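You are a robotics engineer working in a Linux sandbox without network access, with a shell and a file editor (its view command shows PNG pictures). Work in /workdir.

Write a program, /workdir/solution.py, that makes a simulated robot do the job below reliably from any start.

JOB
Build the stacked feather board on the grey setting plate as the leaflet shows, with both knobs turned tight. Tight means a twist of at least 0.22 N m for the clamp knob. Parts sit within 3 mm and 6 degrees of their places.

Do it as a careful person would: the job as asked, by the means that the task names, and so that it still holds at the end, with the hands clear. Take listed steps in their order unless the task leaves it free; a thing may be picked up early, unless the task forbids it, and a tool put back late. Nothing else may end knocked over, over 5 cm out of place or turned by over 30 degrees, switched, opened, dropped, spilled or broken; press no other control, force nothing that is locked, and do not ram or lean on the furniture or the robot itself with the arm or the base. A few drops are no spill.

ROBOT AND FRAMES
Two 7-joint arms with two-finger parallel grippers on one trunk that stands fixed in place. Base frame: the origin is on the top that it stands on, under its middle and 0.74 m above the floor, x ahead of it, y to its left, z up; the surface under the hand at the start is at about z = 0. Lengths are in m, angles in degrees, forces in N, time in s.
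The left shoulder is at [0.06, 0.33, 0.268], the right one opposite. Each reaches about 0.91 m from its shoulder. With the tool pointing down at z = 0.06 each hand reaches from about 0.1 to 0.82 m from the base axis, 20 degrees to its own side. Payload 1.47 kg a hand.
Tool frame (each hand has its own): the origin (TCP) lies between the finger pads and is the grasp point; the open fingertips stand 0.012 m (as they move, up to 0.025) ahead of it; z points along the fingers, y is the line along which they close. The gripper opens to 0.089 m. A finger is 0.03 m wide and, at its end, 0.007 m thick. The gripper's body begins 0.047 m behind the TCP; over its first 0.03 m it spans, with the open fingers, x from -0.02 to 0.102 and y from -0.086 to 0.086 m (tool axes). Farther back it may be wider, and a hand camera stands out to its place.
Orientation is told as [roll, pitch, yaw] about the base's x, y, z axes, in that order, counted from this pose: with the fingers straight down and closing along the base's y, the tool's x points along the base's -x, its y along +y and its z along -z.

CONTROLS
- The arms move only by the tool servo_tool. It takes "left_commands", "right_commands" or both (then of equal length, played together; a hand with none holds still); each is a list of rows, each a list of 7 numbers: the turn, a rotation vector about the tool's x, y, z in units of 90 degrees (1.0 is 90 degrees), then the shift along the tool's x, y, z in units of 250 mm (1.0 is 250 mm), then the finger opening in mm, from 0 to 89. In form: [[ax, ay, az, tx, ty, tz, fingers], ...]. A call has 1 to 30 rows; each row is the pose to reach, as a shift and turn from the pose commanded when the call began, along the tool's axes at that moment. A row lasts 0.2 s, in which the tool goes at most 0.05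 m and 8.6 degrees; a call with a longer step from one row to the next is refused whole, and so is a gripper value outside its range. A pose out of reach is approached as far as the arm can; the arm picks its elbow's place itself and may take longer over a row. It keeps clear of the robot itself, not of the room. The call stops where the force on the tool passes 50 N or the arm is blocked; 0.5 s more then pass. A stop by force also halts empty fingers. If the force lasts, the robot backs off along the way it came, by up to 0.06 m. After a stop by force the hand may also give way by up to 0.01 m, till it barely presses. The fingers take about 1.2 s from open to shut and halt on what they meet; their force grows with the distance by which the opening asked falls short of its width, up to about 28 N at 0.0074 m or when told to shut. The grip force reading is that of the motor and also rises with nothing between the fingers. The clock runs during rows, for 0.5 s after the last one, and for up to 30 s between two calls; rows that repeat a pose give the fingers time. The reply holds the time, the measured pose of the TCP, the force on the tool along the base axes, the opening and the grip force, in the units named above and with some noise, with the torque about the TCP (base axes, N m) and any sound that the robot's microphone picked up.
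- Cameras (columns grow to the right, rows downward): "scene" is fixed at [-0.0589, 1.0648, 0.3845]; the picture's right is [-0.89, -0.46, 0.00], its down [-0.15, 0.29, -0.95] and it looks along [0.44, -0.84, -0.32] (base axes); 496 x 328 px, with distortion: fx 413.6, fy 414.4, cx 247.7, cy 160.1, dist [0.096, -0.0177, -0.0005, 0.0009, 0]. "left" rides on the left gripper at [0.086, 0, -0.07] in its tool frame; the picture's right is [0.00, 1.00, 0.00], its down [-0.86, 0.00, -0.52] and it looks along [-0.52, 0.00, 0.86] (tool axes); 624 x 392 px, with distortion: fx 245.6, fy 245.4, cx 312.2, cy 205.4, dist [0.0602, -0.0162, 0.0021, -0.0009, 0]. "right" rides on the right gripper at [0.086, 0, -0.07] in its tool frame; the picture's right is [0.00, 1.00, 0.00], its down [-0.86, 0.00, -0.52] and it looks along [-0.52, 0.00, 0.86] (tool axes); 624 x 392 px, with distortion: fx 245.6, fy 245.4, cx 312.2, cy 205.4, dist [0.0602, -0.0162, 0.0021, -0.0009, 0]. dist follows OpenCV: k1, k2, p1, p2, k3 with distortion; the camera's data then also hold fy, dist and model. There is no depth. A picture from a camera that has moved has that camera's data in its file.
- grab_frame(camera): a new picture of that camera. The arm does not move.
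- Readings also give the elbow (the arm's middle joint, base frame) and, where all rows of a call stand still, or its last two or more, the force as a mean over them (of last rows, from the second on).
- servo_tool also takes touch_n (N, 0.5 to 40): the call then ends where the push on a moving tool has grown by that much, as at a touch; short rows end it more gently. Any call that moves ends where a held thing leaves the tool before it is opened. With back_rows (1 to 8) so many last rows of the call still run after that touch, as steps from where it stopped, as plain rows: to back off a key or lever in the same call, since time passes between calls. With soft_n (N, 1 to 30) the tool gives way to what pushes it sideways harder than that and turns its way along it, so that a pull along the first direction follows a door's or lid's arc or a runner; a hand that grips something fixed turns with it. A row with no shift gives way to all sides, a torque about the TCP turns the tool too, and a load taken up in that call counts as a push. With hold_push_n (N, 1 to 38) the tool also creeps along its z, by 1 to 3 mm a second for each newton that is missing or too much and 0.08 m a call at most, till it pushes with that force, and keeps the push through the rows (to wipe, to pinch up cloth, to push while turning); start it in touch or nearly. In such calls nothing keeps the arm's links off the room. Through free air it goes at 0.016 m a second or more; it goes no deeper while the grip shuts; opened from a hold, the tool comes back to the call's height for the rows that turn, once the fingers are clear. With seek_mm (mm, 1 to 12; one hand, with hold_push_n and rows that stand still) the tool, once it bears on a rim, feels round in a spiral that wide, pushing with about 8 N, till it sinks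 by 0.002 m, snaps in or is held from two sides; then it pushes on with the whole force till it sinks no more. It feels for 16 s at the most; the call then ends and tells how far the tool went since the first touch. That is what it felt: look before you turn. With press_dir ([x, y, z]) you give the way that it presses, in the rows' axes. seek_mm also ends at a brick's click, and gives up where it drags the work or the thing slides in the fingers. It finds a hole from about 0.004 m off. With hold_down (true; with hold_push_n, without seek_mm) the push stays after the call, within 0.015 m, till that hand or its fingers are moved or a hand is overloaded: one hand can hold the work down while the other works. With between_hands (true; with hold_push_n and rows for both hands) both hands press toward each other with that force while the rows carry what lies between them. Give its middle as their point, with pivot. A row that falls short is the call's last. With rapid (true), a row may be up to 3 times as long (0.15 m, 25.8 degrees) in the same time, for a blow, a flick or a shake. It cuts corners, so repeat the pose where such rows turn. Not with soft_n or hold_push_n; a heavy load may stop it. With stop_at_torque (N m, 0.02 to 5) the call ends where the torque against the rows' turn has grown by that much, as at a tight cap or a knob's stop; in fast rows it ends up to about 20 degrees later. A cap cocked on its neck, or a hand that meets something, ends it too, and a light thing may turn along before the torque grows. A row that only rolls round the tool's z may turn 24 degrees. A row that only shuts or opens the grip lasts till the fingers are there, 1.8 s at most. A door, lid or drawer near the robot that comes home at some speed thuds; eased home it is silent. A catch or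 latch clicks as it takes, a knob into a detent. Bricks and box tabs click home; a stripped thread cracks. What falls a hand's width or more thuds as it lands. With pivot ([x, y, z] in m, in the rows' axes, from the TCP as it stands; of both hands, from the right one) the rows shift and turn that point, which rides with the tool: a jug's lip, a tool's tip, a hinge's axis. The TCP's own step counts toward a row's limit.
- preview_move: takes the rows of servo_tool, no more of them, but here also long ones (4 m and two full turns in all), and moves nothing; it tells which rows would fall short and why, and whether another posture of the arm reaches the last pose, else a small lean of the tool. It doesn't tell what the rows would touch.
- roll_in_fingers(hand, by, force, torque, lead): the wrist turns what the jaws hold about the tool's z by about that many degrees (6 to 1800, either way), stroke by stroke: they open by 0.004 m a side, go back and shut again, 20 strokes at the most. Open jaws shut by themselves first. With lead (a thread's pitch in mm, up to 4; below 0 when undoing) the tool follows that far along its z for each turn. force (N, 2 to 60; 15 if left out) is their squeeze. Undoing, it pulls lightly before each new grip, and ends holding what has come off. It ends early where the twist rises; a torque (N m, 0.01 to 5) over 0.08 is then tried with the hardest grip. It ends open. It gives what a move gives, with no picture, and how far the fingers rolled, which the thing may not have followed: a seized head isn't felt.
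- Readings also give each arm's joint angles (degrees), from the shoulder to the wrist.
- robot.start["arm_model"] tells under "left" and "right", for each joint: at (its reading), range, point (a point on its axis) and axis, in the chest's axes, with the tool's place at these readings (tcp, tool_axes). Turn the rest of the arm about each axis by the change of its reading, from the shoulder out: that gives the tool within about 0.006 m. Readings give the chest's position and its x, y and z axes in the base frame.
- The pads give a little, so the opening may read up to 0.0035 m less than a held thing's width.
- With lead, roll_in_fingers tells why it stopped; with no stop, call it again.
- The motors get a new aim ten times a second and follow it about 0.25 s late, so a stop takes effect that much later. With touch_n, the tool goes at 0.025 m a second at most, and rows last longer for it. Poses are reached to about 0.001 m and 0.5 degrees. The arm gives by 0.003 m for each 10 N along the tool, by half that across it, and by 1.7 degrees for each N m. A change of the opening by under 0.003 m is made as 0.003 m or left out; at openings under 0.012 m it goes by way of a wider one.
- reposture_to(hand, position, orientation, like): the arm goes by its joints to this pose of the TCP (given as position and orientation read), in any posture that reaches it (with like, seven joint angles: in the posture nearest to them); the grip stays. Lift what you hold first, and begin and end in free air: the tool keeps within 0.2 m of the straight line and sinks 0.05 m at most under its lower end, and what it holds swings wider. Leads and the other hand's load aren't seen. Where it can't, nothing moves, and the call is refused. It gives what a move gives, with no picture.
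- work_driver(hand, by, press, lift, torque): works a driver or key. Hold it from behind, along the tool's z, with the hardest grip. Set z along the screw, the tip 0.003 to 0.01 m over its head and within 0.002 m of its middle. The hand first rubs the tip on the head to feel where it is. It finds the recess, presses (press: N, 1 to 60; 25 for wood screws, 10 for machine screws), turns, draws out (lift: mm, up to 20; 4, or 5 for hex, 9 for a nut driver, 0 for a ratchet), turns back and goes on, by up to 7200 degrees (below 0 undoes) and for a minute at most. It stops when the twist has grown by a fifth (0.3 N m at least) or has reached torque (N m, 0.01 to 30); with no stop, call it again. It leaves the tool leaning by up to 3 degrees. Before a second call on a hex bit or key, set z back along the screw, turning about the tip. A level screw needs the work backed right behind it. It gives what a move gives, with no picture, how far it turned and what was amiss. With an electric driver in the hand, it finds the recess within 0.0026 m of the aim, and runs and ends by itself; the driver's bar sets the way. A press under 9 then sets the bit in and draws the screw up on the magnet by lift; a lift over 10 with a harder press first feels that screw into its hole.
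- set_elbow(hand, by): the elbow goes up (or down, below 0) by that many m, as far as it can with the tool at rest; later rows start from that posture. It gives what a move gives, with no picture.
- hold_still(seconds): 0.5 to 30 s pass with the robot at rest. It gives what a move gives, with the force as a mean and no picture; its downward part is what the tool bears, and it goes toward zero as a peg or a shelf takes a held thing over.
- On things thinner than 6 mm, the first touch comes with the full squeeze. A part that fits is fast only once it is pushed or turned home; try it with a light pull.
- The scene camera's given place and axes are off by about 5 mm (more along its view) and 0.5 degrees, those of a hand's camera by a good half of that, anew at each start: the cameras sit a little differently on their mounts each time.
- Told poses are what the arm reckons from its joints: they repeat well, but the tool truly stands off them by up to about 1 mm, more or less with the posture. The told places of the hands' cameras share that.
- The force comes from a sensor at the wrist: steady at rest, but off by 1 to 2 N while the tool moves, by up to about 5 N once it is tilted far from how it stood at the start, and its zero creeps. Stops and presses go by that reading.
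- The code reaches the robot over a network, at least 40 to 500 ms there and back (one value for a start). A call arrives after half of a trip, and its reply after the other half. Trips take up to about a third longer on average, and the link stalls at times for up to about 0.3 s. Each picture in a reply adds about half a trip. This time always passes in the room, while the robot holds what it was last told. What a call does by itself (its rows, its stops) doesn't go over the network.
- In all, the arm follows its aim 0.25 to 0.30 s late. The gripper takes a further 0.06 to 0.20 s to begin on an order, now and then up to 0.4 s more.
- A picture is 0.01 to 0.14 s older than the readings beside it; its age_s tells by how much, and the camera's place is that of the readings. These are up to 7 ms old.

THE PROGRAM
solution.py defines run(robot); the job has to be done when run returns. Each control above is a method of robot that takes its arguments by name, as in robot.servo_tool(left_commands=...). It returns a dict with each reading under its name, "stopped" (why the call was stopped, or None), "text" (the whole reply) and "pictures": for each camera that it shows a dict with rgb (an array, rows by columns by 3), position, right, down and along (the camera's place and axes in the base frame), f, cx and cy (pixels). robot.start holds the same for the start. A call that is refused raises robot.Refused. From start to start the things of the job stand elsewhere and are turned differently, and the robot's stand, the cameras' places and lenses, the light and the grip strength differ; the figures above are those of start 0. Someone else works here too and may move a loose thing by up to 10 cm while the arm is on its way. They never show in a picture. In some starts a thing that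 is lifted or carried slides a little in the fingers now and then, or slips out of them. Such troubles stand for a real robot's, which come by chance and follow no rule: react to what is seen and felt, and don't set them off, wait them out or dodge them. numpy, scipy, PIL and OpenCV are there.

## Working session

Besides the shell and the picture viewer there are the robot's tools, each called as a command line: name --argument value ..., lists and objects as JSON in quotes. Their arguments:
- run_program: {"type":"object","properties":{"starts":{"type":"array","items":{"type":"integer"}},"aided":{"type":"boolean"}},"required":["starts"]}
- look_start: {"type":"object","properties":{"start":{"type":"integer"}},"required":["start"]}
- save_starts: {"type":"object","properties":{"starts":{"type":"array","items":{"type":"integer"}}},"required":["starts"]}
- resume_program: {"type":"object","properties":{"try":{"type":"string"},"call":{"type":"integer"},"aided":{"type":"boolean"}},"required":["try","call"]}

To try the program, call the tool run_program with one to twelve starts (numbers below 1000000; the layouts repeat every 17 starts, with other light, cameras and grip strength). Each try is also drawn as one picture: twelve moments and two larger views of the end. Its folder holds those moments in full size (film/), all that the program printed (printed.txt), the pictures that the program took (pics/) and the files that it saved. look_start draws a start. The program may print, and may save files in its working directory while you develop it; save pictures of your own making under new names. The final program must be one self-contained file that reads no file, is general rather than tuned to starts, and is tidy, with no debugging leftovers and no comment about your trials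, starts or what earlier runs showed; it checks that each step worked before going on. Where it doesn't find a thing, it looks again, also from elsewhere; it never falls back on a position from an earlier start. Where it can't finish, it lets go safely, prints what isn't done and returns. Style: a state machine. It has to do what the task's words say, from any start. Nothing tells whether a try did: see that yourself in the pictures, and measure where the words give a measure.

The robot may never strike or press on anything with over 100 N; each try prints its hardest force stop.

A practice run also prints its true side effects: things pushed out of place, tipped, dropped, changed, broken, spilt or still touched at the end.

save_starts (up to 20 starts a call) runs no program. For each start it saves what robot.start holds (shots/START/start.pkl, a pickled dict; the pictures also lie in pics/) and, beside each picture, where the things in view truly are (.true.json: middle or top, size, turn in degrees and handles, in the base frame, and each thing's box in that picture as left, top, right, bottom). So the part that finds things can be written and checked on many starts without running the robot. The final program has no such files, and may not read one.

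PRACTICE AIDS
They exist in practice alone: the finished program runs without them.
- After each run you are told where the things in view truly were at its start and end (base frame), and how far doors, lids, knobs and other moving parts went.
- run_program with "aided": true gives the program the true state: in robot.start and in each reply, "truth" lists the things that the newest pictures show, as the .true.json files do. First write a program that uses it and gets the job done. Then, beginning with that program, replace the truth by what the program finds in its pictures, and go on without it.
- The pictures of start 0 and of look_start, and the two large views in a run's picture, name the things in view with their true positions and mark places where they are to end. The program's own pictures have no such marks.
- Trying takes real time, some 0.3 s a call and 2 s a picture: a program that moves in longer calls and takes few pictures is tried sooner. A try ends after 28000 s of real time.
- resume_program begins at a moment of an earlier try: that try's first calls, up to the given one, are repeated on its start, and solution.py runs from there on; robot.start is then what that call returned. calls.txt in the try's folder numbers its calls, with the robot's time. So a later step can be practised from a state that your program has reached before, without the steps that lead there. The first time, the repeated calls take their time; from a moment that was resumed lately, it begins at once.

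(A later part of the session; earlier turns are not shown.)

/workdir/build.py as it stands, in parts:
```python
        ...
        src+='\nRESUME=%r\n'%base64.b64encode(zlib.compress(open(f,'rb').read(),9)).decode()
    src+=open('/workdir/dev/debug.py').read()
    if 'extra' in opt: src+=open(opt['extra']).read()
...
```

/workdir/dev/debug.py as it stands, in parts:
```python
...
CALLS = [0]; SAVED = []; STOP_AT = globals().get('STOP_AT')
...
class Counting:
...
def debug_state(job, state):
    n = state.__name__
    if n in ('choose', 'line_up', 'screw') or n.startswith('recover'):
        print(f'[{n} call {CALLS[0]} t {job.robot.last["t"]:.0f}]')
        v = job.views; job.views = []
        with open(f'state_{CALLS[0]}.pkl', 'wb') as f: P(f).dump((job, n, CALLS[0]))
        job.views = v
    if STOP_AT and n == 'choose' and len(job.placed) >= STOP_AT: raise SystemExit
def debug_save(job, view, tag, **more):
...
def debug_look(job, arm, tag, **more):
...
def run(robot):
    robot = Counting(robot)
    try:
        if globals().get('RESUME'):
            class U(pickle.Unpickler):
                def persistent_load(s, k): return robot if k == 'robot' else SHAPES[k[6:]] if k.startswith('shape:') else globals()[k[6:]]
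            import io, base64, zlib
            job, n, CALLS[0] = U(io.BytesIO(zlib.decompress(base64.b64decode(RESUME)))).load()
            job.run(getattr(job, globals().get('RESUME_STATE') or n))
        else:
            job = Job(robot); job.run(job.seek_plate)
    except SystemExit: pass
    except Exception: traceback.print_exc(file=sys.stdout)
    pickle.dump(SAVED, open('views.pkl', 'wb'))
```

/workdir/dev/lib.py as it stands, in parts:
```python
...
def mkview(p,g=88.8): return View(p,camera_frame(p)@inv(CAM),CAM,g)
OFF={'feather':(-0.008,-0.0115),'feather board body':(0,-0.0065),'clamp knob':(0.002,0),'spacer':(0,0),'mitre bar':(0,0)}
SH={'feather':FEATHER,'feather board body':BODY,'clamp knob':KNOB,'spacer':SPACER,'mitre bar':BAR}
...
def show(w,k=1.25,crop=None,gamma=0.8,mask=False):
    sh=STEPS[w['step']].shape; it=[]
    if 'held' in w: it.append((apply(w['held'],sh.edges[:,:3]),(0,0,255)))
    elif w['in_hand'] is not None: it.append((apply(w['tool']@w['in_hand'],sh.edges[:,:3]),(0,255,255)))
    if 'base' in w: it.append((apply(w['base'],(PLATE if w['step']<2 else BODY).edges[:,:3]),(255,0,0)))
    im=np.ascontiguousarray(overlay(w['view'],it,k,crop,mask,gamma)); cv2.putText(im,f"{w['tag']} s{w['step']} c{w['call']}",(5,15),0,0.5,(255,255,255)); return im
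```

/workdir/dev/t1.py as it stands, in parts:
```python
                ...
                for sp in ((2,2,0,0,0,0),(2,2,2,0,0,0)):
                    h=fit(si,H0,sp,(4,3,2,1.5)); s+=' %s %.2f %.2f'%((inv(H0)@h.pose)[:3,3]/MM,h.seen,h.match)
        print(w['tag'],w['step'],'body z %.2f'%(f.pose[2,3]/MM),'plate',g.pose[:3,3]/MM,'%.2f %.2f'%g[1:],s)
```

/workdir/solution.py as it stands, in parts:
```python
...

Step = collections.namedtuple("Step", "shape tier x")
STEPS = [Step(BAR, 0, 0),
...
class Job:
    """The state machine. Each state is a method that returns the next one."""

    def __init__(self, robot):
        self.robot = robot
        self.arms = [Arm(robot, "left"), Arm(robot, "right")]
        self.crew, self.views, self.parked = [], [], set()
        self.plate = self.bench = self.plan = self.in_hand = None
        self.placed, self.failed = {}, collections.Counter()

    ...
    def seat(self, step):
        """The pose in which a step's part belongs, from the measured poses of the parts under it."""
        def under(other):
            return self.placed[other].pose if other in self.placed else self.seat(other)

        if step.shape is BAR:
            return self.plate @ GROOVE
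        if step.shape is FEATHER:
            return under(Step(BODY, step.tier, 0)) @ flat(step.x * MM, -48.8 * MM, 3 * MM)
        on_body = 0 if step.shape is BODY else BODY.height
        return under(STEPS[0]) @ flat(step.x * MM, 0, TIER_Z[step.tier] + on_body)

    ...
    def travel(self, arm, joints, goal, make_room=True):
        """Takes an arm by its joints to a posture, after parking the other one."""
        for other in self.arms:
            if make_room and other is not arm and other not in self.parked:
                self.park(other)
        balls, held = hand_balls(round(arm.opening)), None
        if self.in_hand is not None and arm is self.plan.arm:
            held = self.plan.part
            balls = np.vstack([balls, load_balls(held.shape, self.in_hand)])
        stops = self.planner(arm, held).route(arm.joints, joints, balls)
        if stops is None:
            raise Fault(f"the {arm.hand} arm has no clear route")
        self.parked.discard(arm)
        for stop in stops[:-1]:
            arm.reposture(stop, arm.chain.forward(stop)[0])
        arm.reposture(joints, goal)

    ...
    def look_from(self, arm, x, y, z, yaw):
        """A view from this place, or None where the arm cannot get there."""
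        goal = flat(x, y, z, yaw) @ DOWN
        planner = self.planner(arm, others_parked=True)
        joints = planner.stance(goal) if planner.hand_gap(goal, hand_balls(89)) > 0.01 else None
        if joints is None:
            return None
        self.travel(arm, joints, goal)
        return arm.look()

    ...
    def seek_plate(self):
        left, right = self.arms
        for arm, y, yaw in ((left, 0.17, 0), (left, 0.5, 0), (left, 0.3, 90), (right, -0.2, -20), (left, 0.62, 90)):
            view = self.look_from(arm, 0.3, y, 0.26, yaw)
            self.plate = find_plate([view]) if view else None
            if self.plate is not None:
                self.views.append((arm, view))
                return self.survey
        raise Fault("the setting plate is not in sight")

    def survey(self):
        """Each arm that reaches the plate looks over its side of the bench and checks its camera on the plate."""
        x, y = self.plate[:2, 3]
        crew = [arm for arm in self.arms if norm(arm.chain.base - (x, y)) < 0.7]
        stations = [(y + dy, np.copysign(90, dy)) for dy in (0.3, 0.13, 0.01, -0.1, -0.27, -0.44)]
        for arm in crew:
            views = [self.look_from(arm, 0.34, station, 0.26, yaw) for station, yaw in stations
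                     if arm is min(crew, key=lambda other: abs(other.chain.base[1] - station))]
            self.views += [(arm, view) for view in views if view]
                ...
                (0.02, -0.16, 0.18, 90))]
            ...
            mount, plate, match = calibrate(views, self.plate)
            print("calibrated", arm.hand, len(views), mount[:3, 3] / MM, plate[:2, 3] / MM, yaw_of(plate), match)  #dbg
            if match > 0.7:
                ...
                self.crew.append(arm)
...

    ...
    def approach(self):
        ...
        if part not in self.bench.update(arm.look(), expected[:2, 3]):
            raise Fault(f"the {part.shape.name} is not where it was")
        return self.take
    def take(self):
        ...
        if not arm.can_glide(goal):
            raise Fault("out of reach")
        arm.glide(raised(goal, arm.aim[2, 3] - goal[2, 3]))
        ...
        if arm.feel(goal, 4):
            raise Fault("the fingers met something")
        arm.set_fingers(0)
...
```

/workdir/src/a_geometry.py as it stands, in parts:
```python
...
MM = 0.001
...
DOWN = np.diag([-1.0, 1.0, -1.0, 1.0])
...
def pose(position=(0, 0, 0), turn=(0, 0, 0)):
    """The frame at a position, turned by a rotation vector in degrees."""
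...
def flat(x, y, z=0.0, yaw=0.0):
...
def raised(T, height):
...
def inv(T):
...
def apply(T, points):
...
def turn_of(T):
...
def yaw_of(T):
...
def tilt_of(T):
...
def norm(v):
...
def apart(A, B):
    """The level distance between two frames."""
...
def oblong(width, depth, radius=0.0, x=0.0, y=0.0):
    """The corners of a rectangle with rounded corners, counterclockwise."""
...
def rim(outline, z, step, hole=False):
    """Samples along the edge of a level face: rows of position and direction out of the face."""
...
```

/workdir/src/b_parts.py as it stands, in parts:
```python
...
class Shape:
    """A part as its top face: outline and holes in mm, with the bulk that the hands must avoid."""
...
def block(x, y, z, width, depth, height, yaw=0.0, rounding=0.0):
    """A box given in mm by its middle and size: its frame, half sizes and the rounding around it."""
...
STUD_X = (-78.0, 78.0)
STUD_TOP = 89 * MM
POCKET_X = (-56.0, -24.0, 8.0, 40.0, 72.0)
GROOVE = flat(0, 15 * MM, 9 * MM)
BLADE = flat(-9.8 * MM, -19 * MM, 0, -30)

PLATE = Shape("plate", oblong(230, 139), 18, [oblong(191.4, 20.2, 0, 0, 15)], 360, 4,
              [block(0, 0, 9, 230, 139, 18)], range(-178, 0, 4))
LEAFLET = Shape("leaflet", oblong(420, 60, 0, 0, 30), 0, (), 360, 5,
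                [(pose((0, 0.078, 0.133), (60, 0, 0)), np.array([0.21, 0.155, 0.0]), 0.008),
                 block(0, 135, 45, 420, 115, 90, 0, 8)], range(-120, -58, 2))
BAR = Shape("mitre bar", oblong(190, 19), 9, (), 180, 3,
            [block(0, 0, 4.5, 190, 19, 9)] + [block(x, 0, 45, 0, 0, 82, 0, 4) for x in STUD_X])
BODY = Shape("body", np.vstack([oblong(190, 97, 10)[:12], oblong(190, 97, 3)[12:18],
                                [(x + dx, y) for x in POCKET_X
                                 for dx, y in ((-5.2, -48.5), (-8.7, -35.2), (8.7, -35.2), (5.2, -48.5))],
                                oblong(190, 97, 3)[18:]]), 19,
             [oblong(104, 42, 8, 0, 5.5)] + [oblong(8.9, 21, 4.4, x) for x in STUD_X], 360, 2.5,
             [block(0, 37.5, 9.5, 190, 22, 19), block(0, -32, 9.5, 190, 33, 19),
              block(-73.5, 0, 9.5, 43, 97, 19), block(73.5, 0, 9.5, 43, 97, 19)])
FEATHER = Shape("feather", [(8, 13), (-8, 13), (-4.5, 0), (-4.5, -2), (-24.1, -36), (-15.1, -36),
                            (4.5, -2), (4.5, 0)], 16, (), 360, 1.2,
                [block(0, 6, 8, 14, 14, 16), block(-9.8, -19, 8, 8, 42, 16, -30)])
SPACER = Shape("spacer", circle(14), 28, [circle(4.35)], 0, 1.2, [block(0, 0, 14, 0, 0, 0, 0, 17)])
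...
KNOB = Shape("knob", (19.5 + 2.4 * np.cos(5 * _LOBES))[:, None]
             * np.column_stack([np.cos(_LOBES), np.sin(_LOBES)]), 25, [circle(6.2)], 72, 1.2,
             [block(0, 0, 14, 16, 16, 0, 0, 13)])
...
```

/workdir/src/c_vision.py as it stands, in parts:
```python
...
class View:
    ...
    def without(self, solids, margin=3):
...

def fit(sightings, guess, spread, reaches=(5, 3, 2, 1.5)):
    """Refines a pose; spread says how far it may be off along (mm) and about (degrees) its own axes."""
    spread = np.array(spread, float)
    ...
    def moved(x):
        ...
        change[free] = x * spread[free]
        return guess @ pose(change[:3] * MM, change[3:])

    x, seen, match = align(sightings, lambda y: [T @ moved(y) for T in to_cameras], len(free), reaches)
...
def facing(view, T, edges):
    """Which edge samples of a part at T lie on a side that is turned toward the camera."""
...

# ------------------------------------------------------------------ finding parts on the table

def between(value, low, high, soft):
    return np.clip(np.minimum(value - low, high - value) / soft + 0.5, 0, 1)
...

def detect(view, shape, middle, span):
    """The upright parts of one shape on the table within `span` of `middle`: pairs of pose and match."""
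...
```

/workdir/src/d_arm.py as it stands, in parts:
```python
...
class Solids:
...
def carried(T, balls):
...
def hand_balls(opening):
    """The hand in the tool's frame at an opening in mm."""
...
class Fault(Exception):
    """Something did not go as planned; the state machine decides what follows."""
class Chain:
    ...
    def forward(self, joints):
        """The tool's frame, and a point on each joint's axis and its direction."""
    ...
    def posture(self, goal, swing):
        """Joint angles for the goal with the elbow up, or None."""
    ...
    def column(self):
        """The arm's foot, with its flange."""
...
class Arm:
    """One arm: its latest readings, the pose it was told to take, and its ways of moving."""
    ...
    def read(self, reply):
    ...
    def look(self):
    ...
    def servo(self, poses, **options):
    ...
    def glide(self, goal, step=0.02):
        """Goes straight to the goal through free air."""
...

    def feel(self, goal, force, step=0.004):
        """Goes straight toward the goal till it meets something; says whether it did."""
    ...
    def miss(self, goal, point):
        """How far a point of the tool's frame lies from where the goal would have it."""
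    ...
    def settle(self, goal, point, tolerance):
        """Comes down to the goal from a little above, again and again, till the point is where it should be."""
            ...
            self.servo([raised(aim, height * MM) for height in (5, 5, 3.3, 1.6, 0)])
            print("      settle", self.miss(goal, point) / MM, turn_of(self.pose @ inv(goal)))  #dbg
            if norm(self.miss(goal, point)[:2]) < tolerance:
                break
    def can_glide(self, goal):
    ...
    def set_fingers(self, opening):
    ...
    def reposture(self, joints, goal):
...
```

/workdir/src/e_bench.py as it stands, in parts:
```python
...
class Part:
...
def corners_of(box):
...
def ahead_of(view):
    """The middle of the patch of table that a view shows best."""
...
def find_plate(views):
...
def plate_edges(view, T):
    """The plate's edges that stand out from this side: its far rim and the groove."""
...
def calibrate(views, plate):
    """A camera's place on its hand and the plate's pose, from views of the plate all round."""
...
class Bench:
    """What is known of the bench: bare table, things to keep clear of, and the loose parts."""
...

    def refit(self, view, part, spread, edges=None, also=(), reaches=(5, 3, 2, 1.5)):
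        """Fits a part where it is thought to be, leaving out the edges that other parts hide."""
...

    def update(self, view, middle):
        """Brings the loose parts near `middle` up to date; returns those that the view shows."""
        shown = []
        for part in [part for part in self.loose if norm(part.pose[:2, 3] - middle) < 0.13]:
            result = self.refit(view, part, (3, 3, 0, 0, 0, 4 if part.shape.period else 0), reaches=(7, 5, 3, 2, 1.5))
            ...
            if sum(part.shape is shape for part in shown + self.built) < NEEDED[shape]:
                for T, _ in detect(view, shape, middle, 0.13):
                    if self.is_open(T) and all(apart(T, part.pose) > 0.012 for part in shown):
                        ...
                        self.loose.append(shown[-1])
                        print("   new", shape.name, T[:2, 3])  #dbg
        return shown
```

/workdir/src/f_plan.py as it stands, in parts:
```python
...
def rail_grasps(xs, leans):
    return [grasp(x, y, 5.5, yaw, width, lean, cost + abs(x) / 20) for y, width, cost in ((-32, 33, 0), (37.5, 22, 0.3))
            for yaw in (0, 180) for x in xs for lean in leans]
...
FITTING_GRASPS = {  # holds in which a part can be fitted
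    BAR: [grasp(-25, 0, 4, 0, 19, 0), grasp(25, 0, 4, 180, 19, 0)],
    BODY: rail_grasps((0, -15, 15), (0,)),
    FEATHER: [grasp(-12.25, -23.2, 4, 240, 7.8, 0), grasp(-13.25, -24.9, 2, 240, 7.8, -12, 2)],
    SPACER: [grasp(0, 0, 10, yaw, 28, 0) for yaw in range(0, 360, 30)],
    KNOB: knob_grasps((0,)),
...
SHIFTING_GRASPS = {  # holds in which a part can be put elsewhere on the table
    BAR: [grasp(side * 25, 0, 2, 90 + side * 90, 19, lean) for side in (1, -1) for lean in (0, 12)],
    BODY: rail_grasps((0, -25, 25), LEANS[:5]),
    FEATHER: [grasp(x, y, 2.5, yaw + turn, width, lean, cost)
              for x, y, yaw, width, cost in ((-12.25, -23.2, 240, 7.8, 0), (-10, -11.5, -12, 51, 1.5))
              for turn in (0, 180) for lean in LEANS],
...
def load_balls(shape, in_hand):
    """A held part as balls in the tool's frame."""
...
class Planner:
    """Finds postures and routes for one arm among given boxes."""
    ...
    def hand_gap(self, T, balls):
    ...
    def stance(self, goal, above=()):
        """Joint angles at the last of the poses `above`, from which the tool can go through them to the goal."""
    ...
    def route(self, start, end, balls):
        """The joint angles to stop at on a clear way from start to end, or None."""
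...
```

```bash
cd /workdir && python - <<'E'
p='src/b_parts.py'; s=open(p).read()
a=s.index('BODY = Shape'); b=s.index('FEATHER = Shape')
s=s[:a]+'''BODY = Shape("body", np.vstack([oblong(190, 97, 10, 0, -0.5)[:12], oblong(190, 97, 3, 0, -0.5)[12:18],
                                [(x + dx, y) for x in POCKET_X
                                 for dx, y in ((-5.1, -49), (-8.8, -35.6), (8.8, -35.6), (5.1, -49))],
                                oblong(190, 97, 3, 0, -0.5)[18:]]), 19,
             [oblong(104, 42, 8, 0, 5)] + [oblong(9, 21, 4.49, x) for x in STUD_X], 360, 2.5,
             [block(0, 37, 9.5, 190, 22, 19), block(0, -32.5, 9.5, 190, 33, 19),
              block(-73.5, -0.5, 9.5, 43, 97, 19), block(73.5, -0.5, 9.5, 43, 97, 19)])
'''+s[b:]
s=s.replace("BLADE = flat(-9.8 * MM, -19 * MM, 0, -30)\n","")
open(p,'w').write(s)

p='src/f_plan.py'; s=open(p).read()
s=s.replace("((-32, 33, 0), (37.5, 22, 0.3))","((-32.5, 33, 0), (37, 22, 0.3))")
open(p,'w').write(s)

p='src/c_vision.py'; s=open(p).read()
s=s.replace('''def fit(sightings, guess, spread, reaches=(5, 3, 2, 1.5)):
    """Refines a pose; spread says how far it may be off along (mm) and about (degrees) its own axes."""''','''def fit(sightings, guess, spread, reaches=(5, 3, 2, 1.5), axes=np.eye(4)):
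    """Refines a pose; spread says how far it may be off along (mm) and about (degrees) axes that ride with it."""''')
s=s.replace("        return guess @ pose(change[:3] * MM, change[3:])\n","        return guess @ axes @ pose(change[:3] * MM, change[3:]) @ inv(axes)\n")
s=s.replace('''

# ------------------------------------------------------------------ finding parts on the table''','''

def silhouette(view, shape, T):
    """The edges along which a part stands out: far ones of its top face and near ones of its underside."""
    if shape in (BODY, KNOB):
        return [shape.edges]
    edges = rim(shape.outline, shape.height / MM, 0.6)
    near = facing(view, T, edges)
    return [group for group in (edges[~near], edges[near] * [1, 1, 0, 1, 1, 1]) if len(group)]


# ------------------------------------------------------------------ finding parts on the table''')
open(p,'w').write(s)

p='src/e_bench.py'; s=open(p).read()
a=s.index('    def refit(self'); b=s.index('    def update(self')
s=s[:a]+'''    def masked(self, view, part, also=()):
        """The view less what is hidden by things that stand as high as the part's top, or higher."""
        level = part.pose[2, 3] + part.shape.height - 0.002
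        others = [corners_of(box) for other in {part, *self.loose, *self.built, *also} for box in other.boxes()
                  if other is not part or box[2] > 0 and part.shape is BAR]
        return view.without([corners for corners in others if corners[:, 2].max() > level], 1)

    def refit(self, view, part, spread, also=(), reaches=(5, 3, 2, 1.5)):
        """Fits a part where it is thought to be."""
        edges = plate_edges(view, part.pose) if part.shape is PLATE else part.shape.edges
        return fit([(self.masked(view, part, also), edges)], part.pose, spread, reaches)

    def free_spots(self, part):
        """Places on the bare table with room around them for the part, the nearest to the plate first."""
        room = ndimage.distance_transform_edt(self.bare) * LEAFLET.grain
        spots = self.cells[::4, ::4][room[::4, ::4] > min(part.shape.radius, 0.05)]
        gaps = Solids(self.boxes(part)).gaps(np.column_stack([spots, np.zeros(len(spots))]))
        spots = spots[(gaps > part.shape.radius + 0.015) & (spots[:, 0] > 0.25)]
        return spots[np.argsort(norm(spots - self.plate.pose[:3, 3]) + 0.3 * norm(spots - part.pose[:3, 3]))]

'''+s[b:]
s=s.replace('''    def update(self, view, middle):''','''    def update(self, view, middle, span=0.13):''').replace("- middle) < 0.13]","- middle) < span]").replace("shape, middle, 0.13)","shape, middle, span)")
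s=s.replace('''                        print("   new", shape.name, T[:2, 3])  #dbg\n''','')
open(p,'w').write(s)
E
cat > src/g_job.py <<'E'


# ------------------------------------------------------------------ the job

Step = collections.namedtuple("Step", "shape tier x")
STEPS = [Step(BAR, 0, 0),
         Step(BODY, 0, 0), *[Step(FEATHER, 0, x) for x in POCKET_X], *[Step(SPACER, 0, x) for x in STUD_X],
         Step(BODY, 1, 0), *[Step(FEATHER, 1, x) for x in POCKET_X], *[Step(KNOB, 1, x) for x in STUD_X]]
TIER_Z = (9 * MM, 56 * MM)

# How a part goes in: the heights over its seat (m) at which it enters and at which it is let go, the
# push (N) that tells of a miss, and the offsets (mm) at which it is tried.
Fitting = collections.namedtuple("Fitting", "mouth let_go force offsets")
ROUND_ABOUT = [(0, 0), (0, 0), (0.6, 0), (-0.6, 0), (0, 0.6), (0, -0.6), (1, 0.5), (-1, -0.5), (1, -0.5), (-1, 0.5)]
FITTINGS = {
    BAR: Fitting(0.009, 0.0065, 2, ROUND_ABOUT),
    BODY: Fitting(None, 0.0005, 6, [(x, 0) for x in (0, 0.9, -0.9, 1.8, -1.8, 2.7, -2.7)]),
    FEATHER: Fitting(0.016, 0.0005, 1.5, ROUND_ABOUT),
    SPACER: Fitting(None, 0.0005, 6, [(0, 0)] * 3),
    KNOB: Fitting(None, 0.014, 6, [(0, 0)] * 3),
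}

Plan = collections.namedtuple("Plan", "arm part hold pick place target step")


class Job:
    """The state machine. Each state is a method that returns the next one."""

    def __init__(self, robot):
        self.robot = robot
        self.arms = [Arm(robot, "left"), Arm(robot, "right")]
        self.crew, self.views, self.parked = [], [], set()
        self.plate = self.bench = self.plan = self.in_hand = None
        self.placed, self.failed, self.attempt = {}, collections.Counter(), 0

    def run(self, state):
        while state:
            debug_state(self, state)  #dbg
            state = state()

    # ---- where things belong

    @property
    def step(self):
        return next((step for step in STEPS if step not in self.placed), None)

    def seat(self, step):
        """The pose in which a step's part belongs, from the measured poses of the parts under it."""
        def under(other):
            return self.placed[other].pose if other in self.placed else self.seat(other)

        if step.shape is BAR:
            return self.plate @ GROOVE
        if step.shape is FEATHER:
            return under(Step(BODY, step.tier, 0)) @ flat(step.x * MM, -49.1 * MM, 3 * MM)
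        on_body = 0 if step.shape is BODY else BODY.height
        return under(STEPS[0]) @ flat(step.x * MM, 0, TIER_Z[step.tier] + on_body)

    def mouth(self, step):
        """How high over its seat a step's part enters: the rim of its pocket, or the tips of the studs."""
        return FITTINGS[step.shape].mouth or GROOVE[2, 3] + STUD_TOP - self.seat(step)[2, 3]

    def finished_boxes(self):
        return [box for step in STEPS for box in Part(step.shape, self.seat(step)).boxes()]

    # ---- getting about

    def planner(self, arm, but=None, others_parked=True, more=()):
        if self.bench:
            boxes = self.bench.boxes(but)
        else:
            boxes = [block(0, 0, 0, 3000, 3000, 200), block(980, 0, 0, 1000, 3000, 480)]
        for other in self.arms:
            if other is not arm:
                boxes = boxes + other.chain.column()
                if not others_parked:
                    T, links = other.chain.balls(other.joints)
                    boxes += [(pose(ball[:3]), np.zeros(3), ball[3])
                              for ball in [*links, *carried(T, hand_balls(89))] if ball[3] > 0.012]
        return Planner(arm.chain, boxes + list(more))

    def travel(self, arm, joints, goal, make_room=True):
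        """Takes an arm by its joints to a posture, after parking the other one."""
        for other in self.arms:
            if make_room and other is not arm and other not in self.parked:
                self.park(other)
        balls, held = hand_balls(round(arm.opening)), None
        if self.in_hand is not None and arm is self.plan.arm:
            held = self.plan.part
            balls = np.vstack([balls, load_balls(held.shape, self.in_hand)])
        stops = self.planner(arm, held, others_parked=False).route(arm.joints, joints, balls)
        if stops is None:
            raise Fault(f"the {arm.hand} arm has no clear route")
        self.parked.discard(arm)
        for stop in stops[:-1]:
            arm.reposture(stop, arm.chain.forward(stop)[0])
        arm.reposture(joints, goal)

    def park(self, arm):
        bearing = np.copysign(66, arm.chain.base[1])
        goal = flat(*arm.chain.base, 0.3, bearing) @ flat(0.28, 0, 0, 180) @ DOWN
        self.travel(arm, arm.chain.posture(goal, 0), goal, make_room=False)
        self.parked.add(arm)

    def look_from(self, arm, x, y, z, yaw):
        """A view from this place, or None where the arm cannot get there."""
        goal = flat(x, y, z, yaw) @ DOWN
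        planner = self.planner(arm)
        joints = planner.stance(goal) if planner.hand_gap(goal, hand_balls(89)) > 0.01 else None
        if joints is None:
            return None
        self.travel(arm, joints, goal)
        return arm.look()

    # ---- making plans

    def placings(self, arm, step):
        """For each hold with which the arm can fit the step's part: hold, reach and target."""
        planner, seat, found = self.planner(arm), self.seat(step), []
        for hold in FITTING_GRASPS[step.shape]:
            options = []
            for turn in range(0, 360, step.shape.period or 30):
                target = seat @ flat(0, 0, 0, turn)
                goal = raised(target, FITTINGS[step.shape].let_go) @ hold.frame
                reach = planner.reach(goal, hold.width + 6, 0.0015)
                if reach:
                    options.append((abs(reach.joints[6]), turn, reach, target))
            if options:
                found.append((hold, *min(options)[2:]))
        return found

    def fitting_plan(self, step, parts, placings):
        """The best way to take one of the parts straight to its seat, or None."""
        plans = []
        for part, arm in itertools.product(parts, placings):
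            planner = self.planner(arm, part)
            for hold, place, target in placings[arm]:
                pick = planner.reach(part.pose @ hold.frame, hold.opening)
                if pick:
                    cost = (hold.cost + (arm in self.parked) + max(0, 1 - pick.gap / 0.01) + 2 * self.failed[part, arm]
                            + abs(pick.joints[6] - place.joints[6]) / 500)
                    plans.append((cost, Plan(arm, part, hold, pick, place, target, step)))
        return min(plans, key=lambda pair: pair[0])[1] if plans else None

    def picks(self, part, more=()):
        """The ways to lift a part off the table, the handiest first: arm, hold and reach."""
        planners = {arm: self.planner(arm, part, more=more) for arm in self.crew}
        for hold, arm in sorted(itertools.product(SHIFTING_GRASPS[part.shape], self.crew),
                                key=lambda pair: pair[0].cost + 2 * self.failed[part, pair[1]]):
            pick = planners[arm].reach(part.pose @ hold.frame, hold.opening)
            if pick:
                yield arm, hold, pick

    def shifting_plan(self, part, fitters):
        """A way to put the part where one of the pairs of arm and hold can take it later, or None."""
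        picks = list(itertools.islice(self.picks(part), 8))
        planners = {arm: self.planner(arm, part, more=self.finished_boxes()) for arm in self.crew}
        for spot, yaw in itertools.product(self.bench.free_spots(part)[:120:3] if picks else (), range(0, 360, 30)):
            target = flat(*spot, yaw)
            if any(planners[arm].reach(target @ hold.frame, hold.opening, 0.01) for arm, hold in fitters):
                for arm, hold, pick in picks:
                    place = planners[arm].reach(target @ hold.frame, hold.opening)
                    if place:
                        return Plan(arm, part, hold, pick, place, target, None)
        return None

    # ---- states: getting to know the bench

    def seek_plate(self):
        left, right = self.arms
        for arm, y, yaw in ((left, 0.17, 0), (left, 0.5, 0), (left, 0.3, 90), (right, -0.2, -20), (left, 0.62, 90)):
            view = self.look_from(arm, 0.3, y, 0.26, yaw)
            self.plate = find_plate([view]) if view else None
            if self.plate is not None:
                self.views.append((arm, view))
                return self.survey
        raise Fault("the setting plate is not in sight")

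    def survey(self):
        """Each arm that reaches the plate looks over its side of the bench and checks its camera on the plate."""
        x, y = self.plate[:2, 3]
        crew = [arm for arm in self.arms if norm(arm.chain.base - (x, y)) < 0.7]
        stations = [(y + dy, np.copysign(90, dy)) for dy in (0.3, 0.13, 0.01, -0.1, -0.27, -0.44)]
        for arm in crew:
            views = [self.look_from(arm, 0.34, station, 0.26, yaw) for station, yaw in stations
                     if arm is min(crew, key=lambda other: abs(other.chain.base[1] - station))]
            self.views += [(arm, view) for view in views if view]
            views = [self.look_from(arm, x + dx, y + dy, z, yaw) for dx, dy, z, yaw in (
                (0, -0.05, 0.2, -90), (0.03, 0, 0.15, 180), (0, 0.04, 0.17, 90), (0.03, -0.02, 0.2, 20),
                (0.02, -0.16, 0.18, 90))]
            views = [view for view in views if view] + [view for owner, view in self.views
                                                        if owner is arm and apart(view.camera, self.plate) < 0.3]
            mount, plate, match = calibrate(views, self.plate)
            print("calibrated", arm.hand, len(views), mount[:3, 3] / MM, plate[:2, 3] / MM, yaw_of(plate), match)  #dbg
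            if match > 0.7:
                arm.mount[:], self.plate = mount, plate
                self.crew.append(arm)
        self.bench = Bench([view for _, view in self.views], self.plate)
        print(collections.Counter(part.shape.name for part in self.bench.loose))  #dbg
        return self.choose

    def search(self):
        """Looks over the bench anew, from other sides, till a part for the next step turns up."""
        shape, y = self.step.shape, self.plate[1, 3]
        for x, yaw in ((0.44, 0), (0.3, 180)):
            for dy in (-0.36, -0.12, 0.12, 0.36):
                for arm in sorted(self.crew, key=lambda arm: abs(arm.chain.base[1] - y - dy)):
                    view = self.look_from(arm, x, y + dy, 0.22, yaw)
                    if view:
                        self.bench.update(view, ahead_of(view), 0.25)
                        break
                if any(part.shape is shape for part in self.bench.loose):
                    return self.choose
        raise Fault(f"no {shape.name} is to be found")

    # ---- states: fetching a part

    def choose(self):
        """Picks the part, the arm and the hold for the next step, or for a part that has to be shifted first."""
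        step = self.step
        if step is None:
            return self.finish
        parts = [part for part in self.bench.loose if part.shape is step.shape]
        if not parts:
            return self.search
        for part in self.bench.loose if not self.placed else ():
            if part.shape is not BAR and not any(self.picks(part, self.finished_boxes())):
                self.plan = self.shifting_plan(part, [(arm, FITTING_GRASPS[part.shape][0]) for arm in self.crew])
                if self.plan:
                    return self.approach
        placings = {arm: self.placings(arm, step) for arm in self.crew}
        self.plan = self.fitting_plan(step, parts, placings)
        for part in parts:
            self.plan = self.plan or self.shifting_plan(
                part, [(arm, hold) for arm in self.crew for hold, _, _ in placings[arm]])
        if not self.plan:
            raise Fault(f"no {step.shape.name} can be reached")
        return self.approach

    def approach(self):
        """Looks at the part from above; it may have been moved since it was last seen."""
        arm, part, hold, pick = self.plan[:4]
        print("  ", self.plan.step and self.plan.step[1:], part.shape.name, part.pose[:2, 3], arm.hand, pick.joints.round(), "gap", round(pick.gap / MM), "lean", round(tilt_of(hold.frame)))  #dbg
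        self.travel(arm, pick.joints, pick.hover)
        arm.set_fingers(hold.opening)
        expected = part.pose
        if part not in self.bench.update(arm.look(), expected[:2, 3]):
            raise Fault(f"the {part.shape.name} is not where it was")
        return self.take

    def take(self):
        arm, part, hold, pick = self.plan[:4]
        goal = part.pose @ hold.frame
        if not arm.can_glide(goal):
            raise Fault("out of reach")
        arm.glide(raised(goal, arm.aim[2, 3] - goal[2, 3]))
        arm.glide(raised(goal, 0.028))
        if arm.feel(goal, 4):
            raise Fault("the fingers met something")
        arm.set_fingers(0)
        print("   gap %.1f" % arm.gap, (arm.pose[:3, 3] - goal[:3, 3]) / MM, arm.force)  #dbg
        self.in_hand = inv(raised(goal, arm.pose[2, 3] - goal[2, 3])) @ part.pose
        arm.rise(pick.hover[2, 3])
        return self.carry

    def carry(self):
        arm, place = self.plan.arm, self.plan.place
        debug_look(self, arm, "lifted")  #dbg
        self.travel(arm, place.joints, place.hover)
        print("   gap %.1f" % arm.gap, arm.force, arm.moment)  #dbg
        self.attempt = 0
        return self.line_up if self.plan.step else self.set_down

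    def set_down(self):
        """Puts the held part on the table."""
        arm, part, hold, _, place, target, _ = self.plan
        goal = target @ inv(self.in_hand)
        arm.glide(raised(goal, 0.02))
        arm.feel(goal, 3)
        arm.set_fingers(hold.opening)
        part.pose, self.in_hand = target, None
        arm.rise(place.hover[2, 3])
        self.bench.update(arm.look(), target[:2, 3])
        return self.choose

    # ---- states: fitting a part

    def line_up(self):
        """Holds the part over its seat and measures both in one picture."""
        arm, part, hold, _, place, target, step = self.plan
        arm.glide(raised(target, self.mouth(step) + 0.012) @ inv(self.in_hand))
        view = arm.look()
        part.pose = view.tool @ self.in_hand
        seen = self.bench.masked(view, part)
        held = fit([(seen, edges) for edges in silhouette(view, part.shape, part.pose)], part.pose,
                   (2, 1, 1, 0, 1, 0), (7, 5, 3, 2, 1.5), inv(self.in_hand))
        d = inv(view.tool) @ held.pose @ inv(self.in_hand); print("   held", d[:3, 3] / MM, turn_of(d), "%.2f %.2f" % held[1:])  #dbg
        part.pose, self.in_hand = held.pose, inv(view.tool) @ held.pose
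        base = self.placed[Step(BODY, step.tier, 0)] if step.shape is FEATHER else self.bench.plate
        found = self.bench.refit(view, base, (2, 2, 1, 0, 0, 1) if step.shape is FEATHER else (0.7, 0.7, 0.7, 0, 0, 0.2))
        d = inv(base.pose) @ found.pose; print("   base", d[:3, 3] / MM, turn_of(d), "%.2f %.2f" % found[1:])  #dbg
        debug_save(self, view, "lineup", held=held.pose, base=found.pose)  #dbg
        self.sighted = found.pose @ inv(base.pose) @ target
        return self.enter

    def enter(self):
        """Tries the part's leading end in the mouth of its seat, with a light touch."""
        arm, part, hold, _, _, _, step = self.plan
        fitting = FITTINGS[part.shape]
        if self.attempt == len(fitting.offsets):
            raise Fault(f"the {part.shape.name} does not go in")
        lead = {BAR: (np.copysign(0.095, hold.frame[0, 3]), 0, 0), FEATHER: (0, 0.0065, 0)}.get(part.shape, (0, 0, 0))
        dip = pose(lead, (0, 2 * np.sign(lead[0]), 0)) @ inv(pose(lead))
        mouth = self.sighted @ flat(*np.array(fitting.offsets[self.attempt]) * MM, self.mouth(step))
        goal, point = mouth @ dip @ inv(self.in_hand), apply(self.in_hand, lead)
        arm.settle(raised(goal, 0.0018), point, 0.25 * MM)
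        before = arm.force  #dbg
        touched = arm.feel(raised(arm.aim, -0.006), fitting.force, 0.0013)
        print("   enter", fitting.offsets[self.attempt], arm.miss(goal, point) / MM, arm.force - before, touched)  #dbg
        debug_look(self, arm, "entered")  #dbg
        if part.shape is BAR and not touched:
            touched = arm.feel(arm.aim @ self.in_hand @ inv(dip) @ flat(0, 0, 0.002) @ inv(self.in_hand), 6)
        if part.shape is KNOB:
            return self.screw
        if part.shape is SPACER and touched:
            arm.servo([arm.aim] * 2, hold_push_n=6, seek_mm=4)
            print(arm.text)  #dbg
            touched = arm.pose[2, 3] > goal[2, 3] - 0.003
        self.attempt += 1
        return self.line_up if touched else self.lower

    def lower(self):
        arm, part, hold, _, place, _, _ = self.plan
        goal = raised(self.sighted, FITTINGS[part.shape].let_go) @ inv(self.in_hand)
        arm.feel(raised(arm.aim, goal[2, 3] - arm.pose[2, 3]), 6)
        print("   lowered", (arm.pose[:3, 3] - goal[:3, 3]) / MM, arm.force, bool(arm.stopped))  #dbg
        arm.set_fingers(hold.width + 6)
        self.in_hand = None
        arm.glide(raised(arm.aim, 0.02), 0.01)
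        arm.rise(place.hover[2, 3])
        return self.check

    def screw(self):
        raise SystemExit

    def check(self):
        arm, part, _, _, _, target, step = self.plan
        part.pose = self.seat(step)
        self.bench.loose.remove(part)
        self.bench.built.append(part)
        self.placed[step] = part
        view = arm.look()
        plate = self.bench.refit(view, self.bench.plate, (1.5, 1.5, 1.5, 0, 0, 0.4))
        d = inv(self.plate) @ plate.pose; print("   plate", d[:3, 3] / MM, turn_of(d), "%.2f %.2f" % plate[1:])  #dbg
        view.tool = self.plate @ inv(plate.pose) @ view.tool
        for other in [self.placed[Step(BODY, step.tier, 0)]] * (step.shape is FEATHER) + [part]:
            if other is part:
                part.pose = self.seat(step)
            found = self.bench.refit(view, other, (2, 2, 0, 0, 0, 2 if other.shape.period else 0))
            d = inv(part.pose if other is part else self.seat(Step(BODY, step.tier, 0))) @ found.pose; print("   check", other.shape.name, d[:3, 3] / MM, turn_of(d), "%.2f %.2f" % found[1:])  #dbg
            other.pose = found.pose
        debug_save(self, view, "check", held=part.pose)  #dbg
        return self.choose

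    def finish(self):
        return None


def run(robot):
    job = Job(robot)
    job.run(job.seek_plate)
E
python - <<'E'
p='/workdir/src/d_arm.py'; s=open(p).read()
s=s.replace('''    def feel(self''','''    def rise(self, height):
        self.glide(raised(self.aim, max(height - self.aim[2, 3], 0)))

    def feel(self''')
s=s.replace('''            print("      settle", self.miss(goal, point) / MM, turn_of(self.pose @ inv(goal)))  #dbg\n''','')
open(p,'w').write(s)
p='/workdir/dev/lib.py'; s=open(p).read()
s=s.replace("'feather board body':(0,-0.0065)","'feather board body':(0,-0.007)").replace("(PLATE if w['step']<2 else BODY)","(BODY if sh is FEATHER else PLATE)")
open(p,'w').write(s)
p='/workdir/dev/debug.py'; s=open(p).read()
s=s.replace("""        print(f'[{n} call {CALLS[0]} t {job.robot.last["t"]:.0f}]')""","""        if n != 'line_up': print(f'[{n} call {CALLS[0]} t {job.robot.last["t"]:.0f}]')""")
s=s.replace("    pickle.dump(SAVED","    print('\\n' * 3 + '.' * 0)\n    pickle.dump(SAVED")
open(p,'w').write(s)
E
python build.py dev
```

```text
1309 lines
```

run_program --starts '[0]' --aided true

```text
start 0: the program ran to its end; ended at 109 s after 62 calls; force stops 0; side effects: none; picture: runs/012_start0/film.png
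truly, at the start (base frame, m): mitre bar middle [0.441, 0.225, 0.045], turned -91.0 degrees; feather board body middle [0.232, 0.51, 0.01], turned -99.0 degrees; feather middle [0.392, -0.022, 0.008], turned 152.0 degrees; feather middle [0.503, 0.154, 0.008], turned -108.0 degrees; feather middle [0.339, 0.053, 0.008], turned -179.0 degrees; feather middle [0.188, 0.163, 0.008], turned -107.0 degrees; feather board body middle [0.433, 0.463, 0.01], turned 103.0 degrees; feather middle [0.417, 0.066, 0.008], turned -73.0 degrees; feather middle [0.187, 0.038, 0.008], turned 179.0 degrees; feather middle [0.27, -0.006, 0.008], turned 37.0 degrees; feather middle [0.498, -0.102, 0.008], turned 166.0 degrees; spacer middle [0.224, 0.242, 0.014], turned -171.0 degrees; spacer middle [0.488, 0.292, 0.014], turned -143.0 degrees; clamp knob middle [0.324, -0.211, 0.013], turned 79.0 degrees; clamp knob middle [0.614, -0.189, 0.013], turned 53.0 degrees; feather board leaflet middle [0.644, 0.22, 0.133], turned -90.0 degrees
truly, at the end (base frame, m): mitre bar middle [0.35, 0.22, 0.053], turned -90.0 degrees; feather board body middle [0.232, 0.51, 0.01], turned -99.0 degrees; feather middle [0.392, -0.022, 0.008], turned 152.0 degrees; feather middle [0.503, 0.154, 0.008], turned -108.0 degrees; feather middle [0.339, 0.053, 0.008], turned -179.0 degrees; feather middle [0.188, 0.163, 0.008], turned -107.0 degrees; feather board body middle [0.433, 0.463, 0.01], turned 103.0 degrees; feather middle [0.055, -0.098, 0.008], turned 60.0 degrees; feather middle [0.417, 0.066, 0.008], turned -73.0 degrees; feather middle [0.187, 0.038, 0.008], turned 179.0 degrees; feather middle [0.27, -0.006, 0.008], turned 37.0 degrees; feather middle [0.498, -0.102, 0.008], turned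 166.0 degrees; spacer middle [0.224, 0.242, 0.014], turned -171.0 degrees; spacer middle [0.488, 0.292, 0.014], turned -143.0 degrees; clamp knob middle [0.324, -0.211, 0.013], turned 79.0 degrees; clamp knob middle [0.614, -0.189, 0.013], turned 53.0 degrees
calibrated left 9 [ 86.81  -3.38 -66.75] [334.61 219.94] -90.00836675768012 0.9718909710391823
calibrated right 5 [ 84.75  -2.07 -68.29] [334.77 219.91] -90.01136559110316 0.970843183609141
Counter({'feather': 10, 'body': 2, 'spacer': 2, 'mitre bar': 1, 'knob': 1})
[choose call 33 t 59]
   (0, 0) mitre bar [0.44 0.23] right [ 57.  54.  -0.  46.  -0.  80. -32.] gap 8 lean 0
   see mitre bar [0.44 0.23] d 0.9 seen 0.94 match 0.99
   gap 18.9 [-0.44  0.09 -0.1 ] [-0.25  0.2   0.15]
   gap 18.9 [-0.5 -0.1 -1.2] [ 0.04 -0.06 -0.01]
   held [-0.32 -0.49  1.16] [-0.   -1.56 -0.  ] 0.22 0.90
   base [-0.01 -0.39 -0.33] [ 0.    0.   -0.18] 0.41 0.85
   enter (0, 0) [-0.18  0.13 -2.78] [-0.4 -0.4  0.2] True
   held [ 0.17  0.   -0.34] [ 0.   -0.31 -0.  ] 0.23 0.89
   base [ 0.22 -0.32 -0.55] [ 0.    0.   -0.22] 0.40 0.82
   enter (0, 0) [-0.14  0.6  -2.62] [0.4 0.2 1.4] False
   lowered [-0.13 -0.35  0.72] [ 0.   0.2 -1.5] False
   plate [ 0.24 -0.21 -0.13] [ 0.    0.   -0.17] 0.46 0.94
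Traceback (most recent call last):
  File "solution.py", line 1305, in run
    job = Job(robot); job.run(job.seek_plate)
                      ~~~~~~~^^^^^^^^^^^^^^^^
  File "solution.py", line 926, in run
    state = state()
  File "solution.py", line 1243, in check
    for other in [self.placed[Step(BODY, step.tier, 0)]] * (step.shape is FEATHER) + [part]:
                  ~~~~~~~~~~~^^^^^^^^^^^^^^^^^^^^^^^^^^
KeyError: Step(shape=<<run_path>.Shape object at 0x7f67251b2d70>, tier=0, x=0)
```

```bash
cd /workdir && python - <<'E'
p='src/g_job.py'; s=open(p).read()
s=s.replace("(2, 1, 1, 0, 1, 0), (7, 5, 3, 2, 1.5), inv(self.in_hand))","(2, 1, 0, 0, 0, 0), (7, 5, 3, 2, 1.5), inv(self.in_hand))")
s=s.replace("for other in [self.placed[Step(BODY, step.tier, 0)]] * (step.shape is FEATHER) + [part]:","for other in [self.placed[Step(BODY, step.tier, 0)], part] if step.shape is FEATHER else [part]:")
open(p,'w').write(s)
p='/workdir/dev/debug.py'; s=open(p).read()
s=s.replace("    print('\\n' * 3 + '.' * 0)\n","")
s=s.replace("def run(robot):\n    robot = Counting(robot)\n","def run(robot):\n    robot = Counting(robot)\n    sys.stdout = open('log.txt', 'w', buffering=1)\n")
s=s.replace("    pickle.dump(SAVED, open('views.pkl', 'wb'))","    pickle.dump(SAVED, open('views.pkl', 'wb'))\n    sys.stdout = sys.__stdout__")
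open(p,'w').write(s)
E
python build.py dev
```

```text
1310 lines
```

run_program --starts '[0]'

```text
start 0: the program ran to its end; ended at 406 s after 279 calls; force stops 0; side effects: none; picture: runs/013_start0/film.png
truly, at the start (base frame, m): mitre bar middle [0.441, 0.225, 0.045], turned -91.0 degrees; feather board body middle [0.232, 0.51, 0.01], turned -99.0 degrees; feather middle [0.392, -0.022, 0.008], turned 152.0 degrees; feather middle [0.503, 0.154, 0.008], turned -108.0 degrees; feather middle [0.339, 0.053, 0.008], turned -179.0 degrees; feather middle [0.188, 0.163, 0.008], turned -107.0 degrees; feather board body middle [0.433, 0.463, 0.01], turned 103.0 degrees; feather middle [0.417, 0.066, 0.008], turned -73.0 degrees; feather middle [0.187, 0.038, 0.008], turned 179.0 degrees; feather middle [0.27, -0.006, 0.008], turned 37.0 degrees; feather middle [0.498, -0.102, 0.008], turned 166.0 degrees; spacer middle [0.224, 0.242, 0.014], turned -171.0 degrees; spacer middle [0.488, 0.292, 0.014], turned -143.0 degrees; clamp knob middle [0.324, -0.211, 0.013], turned 79.0 degrees; clamp knob middle [0.614, -0.189, 0.013], turned 53.0 degrees; feather board leaflet middle [0.644, 0.22, 0.133], turned -90.0 degrees
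truly, at the end (base frame, m): mitre bar middle [0.35, 0.22, 0.053], turned -90.0 degrees; feather board body middle [0.344, 0.22, 0.028], turned -90.0 degrees; feather middle [0.392, -0.022, 0.008], turned 152.0 degrees; feather middle [0.29, 0.252, 0.029], turned -91.0 degrees; feather middle [0.29, 0.156, 0.029], turned -91.0 degrees; feather middle [0.137, -0.213, 0.008], turned 116.0 degrees; feather middle [0.29, 0.284, 0.029], turned -91.0 degrees; feather board body middle [0.433, 0.463, 0.01], turned 103.0 degrees; feather middle [0.055, -0.098, 0.008], turned 60.0 degrees; feather middle [0.29, 0.22, 0.029], turned -91.0 degrees; feather middle [0.29, 0.188, 0.029], turned -91.0 degrees; feather middle [0.27, -0.006, 0.008], turned 37.0 degrees; feather middle [0.498, -0.102, 0.008], turned 166.0 degrees; spacer middle [0.224, 0.242, 0.014], turned -171.0 degrees; spacer middle [0.35, 0.297, 0.051], turned -113.0 degrees; clamp knob middle [0.324, -0.211, 0.013], turned 79.0 degrees
```

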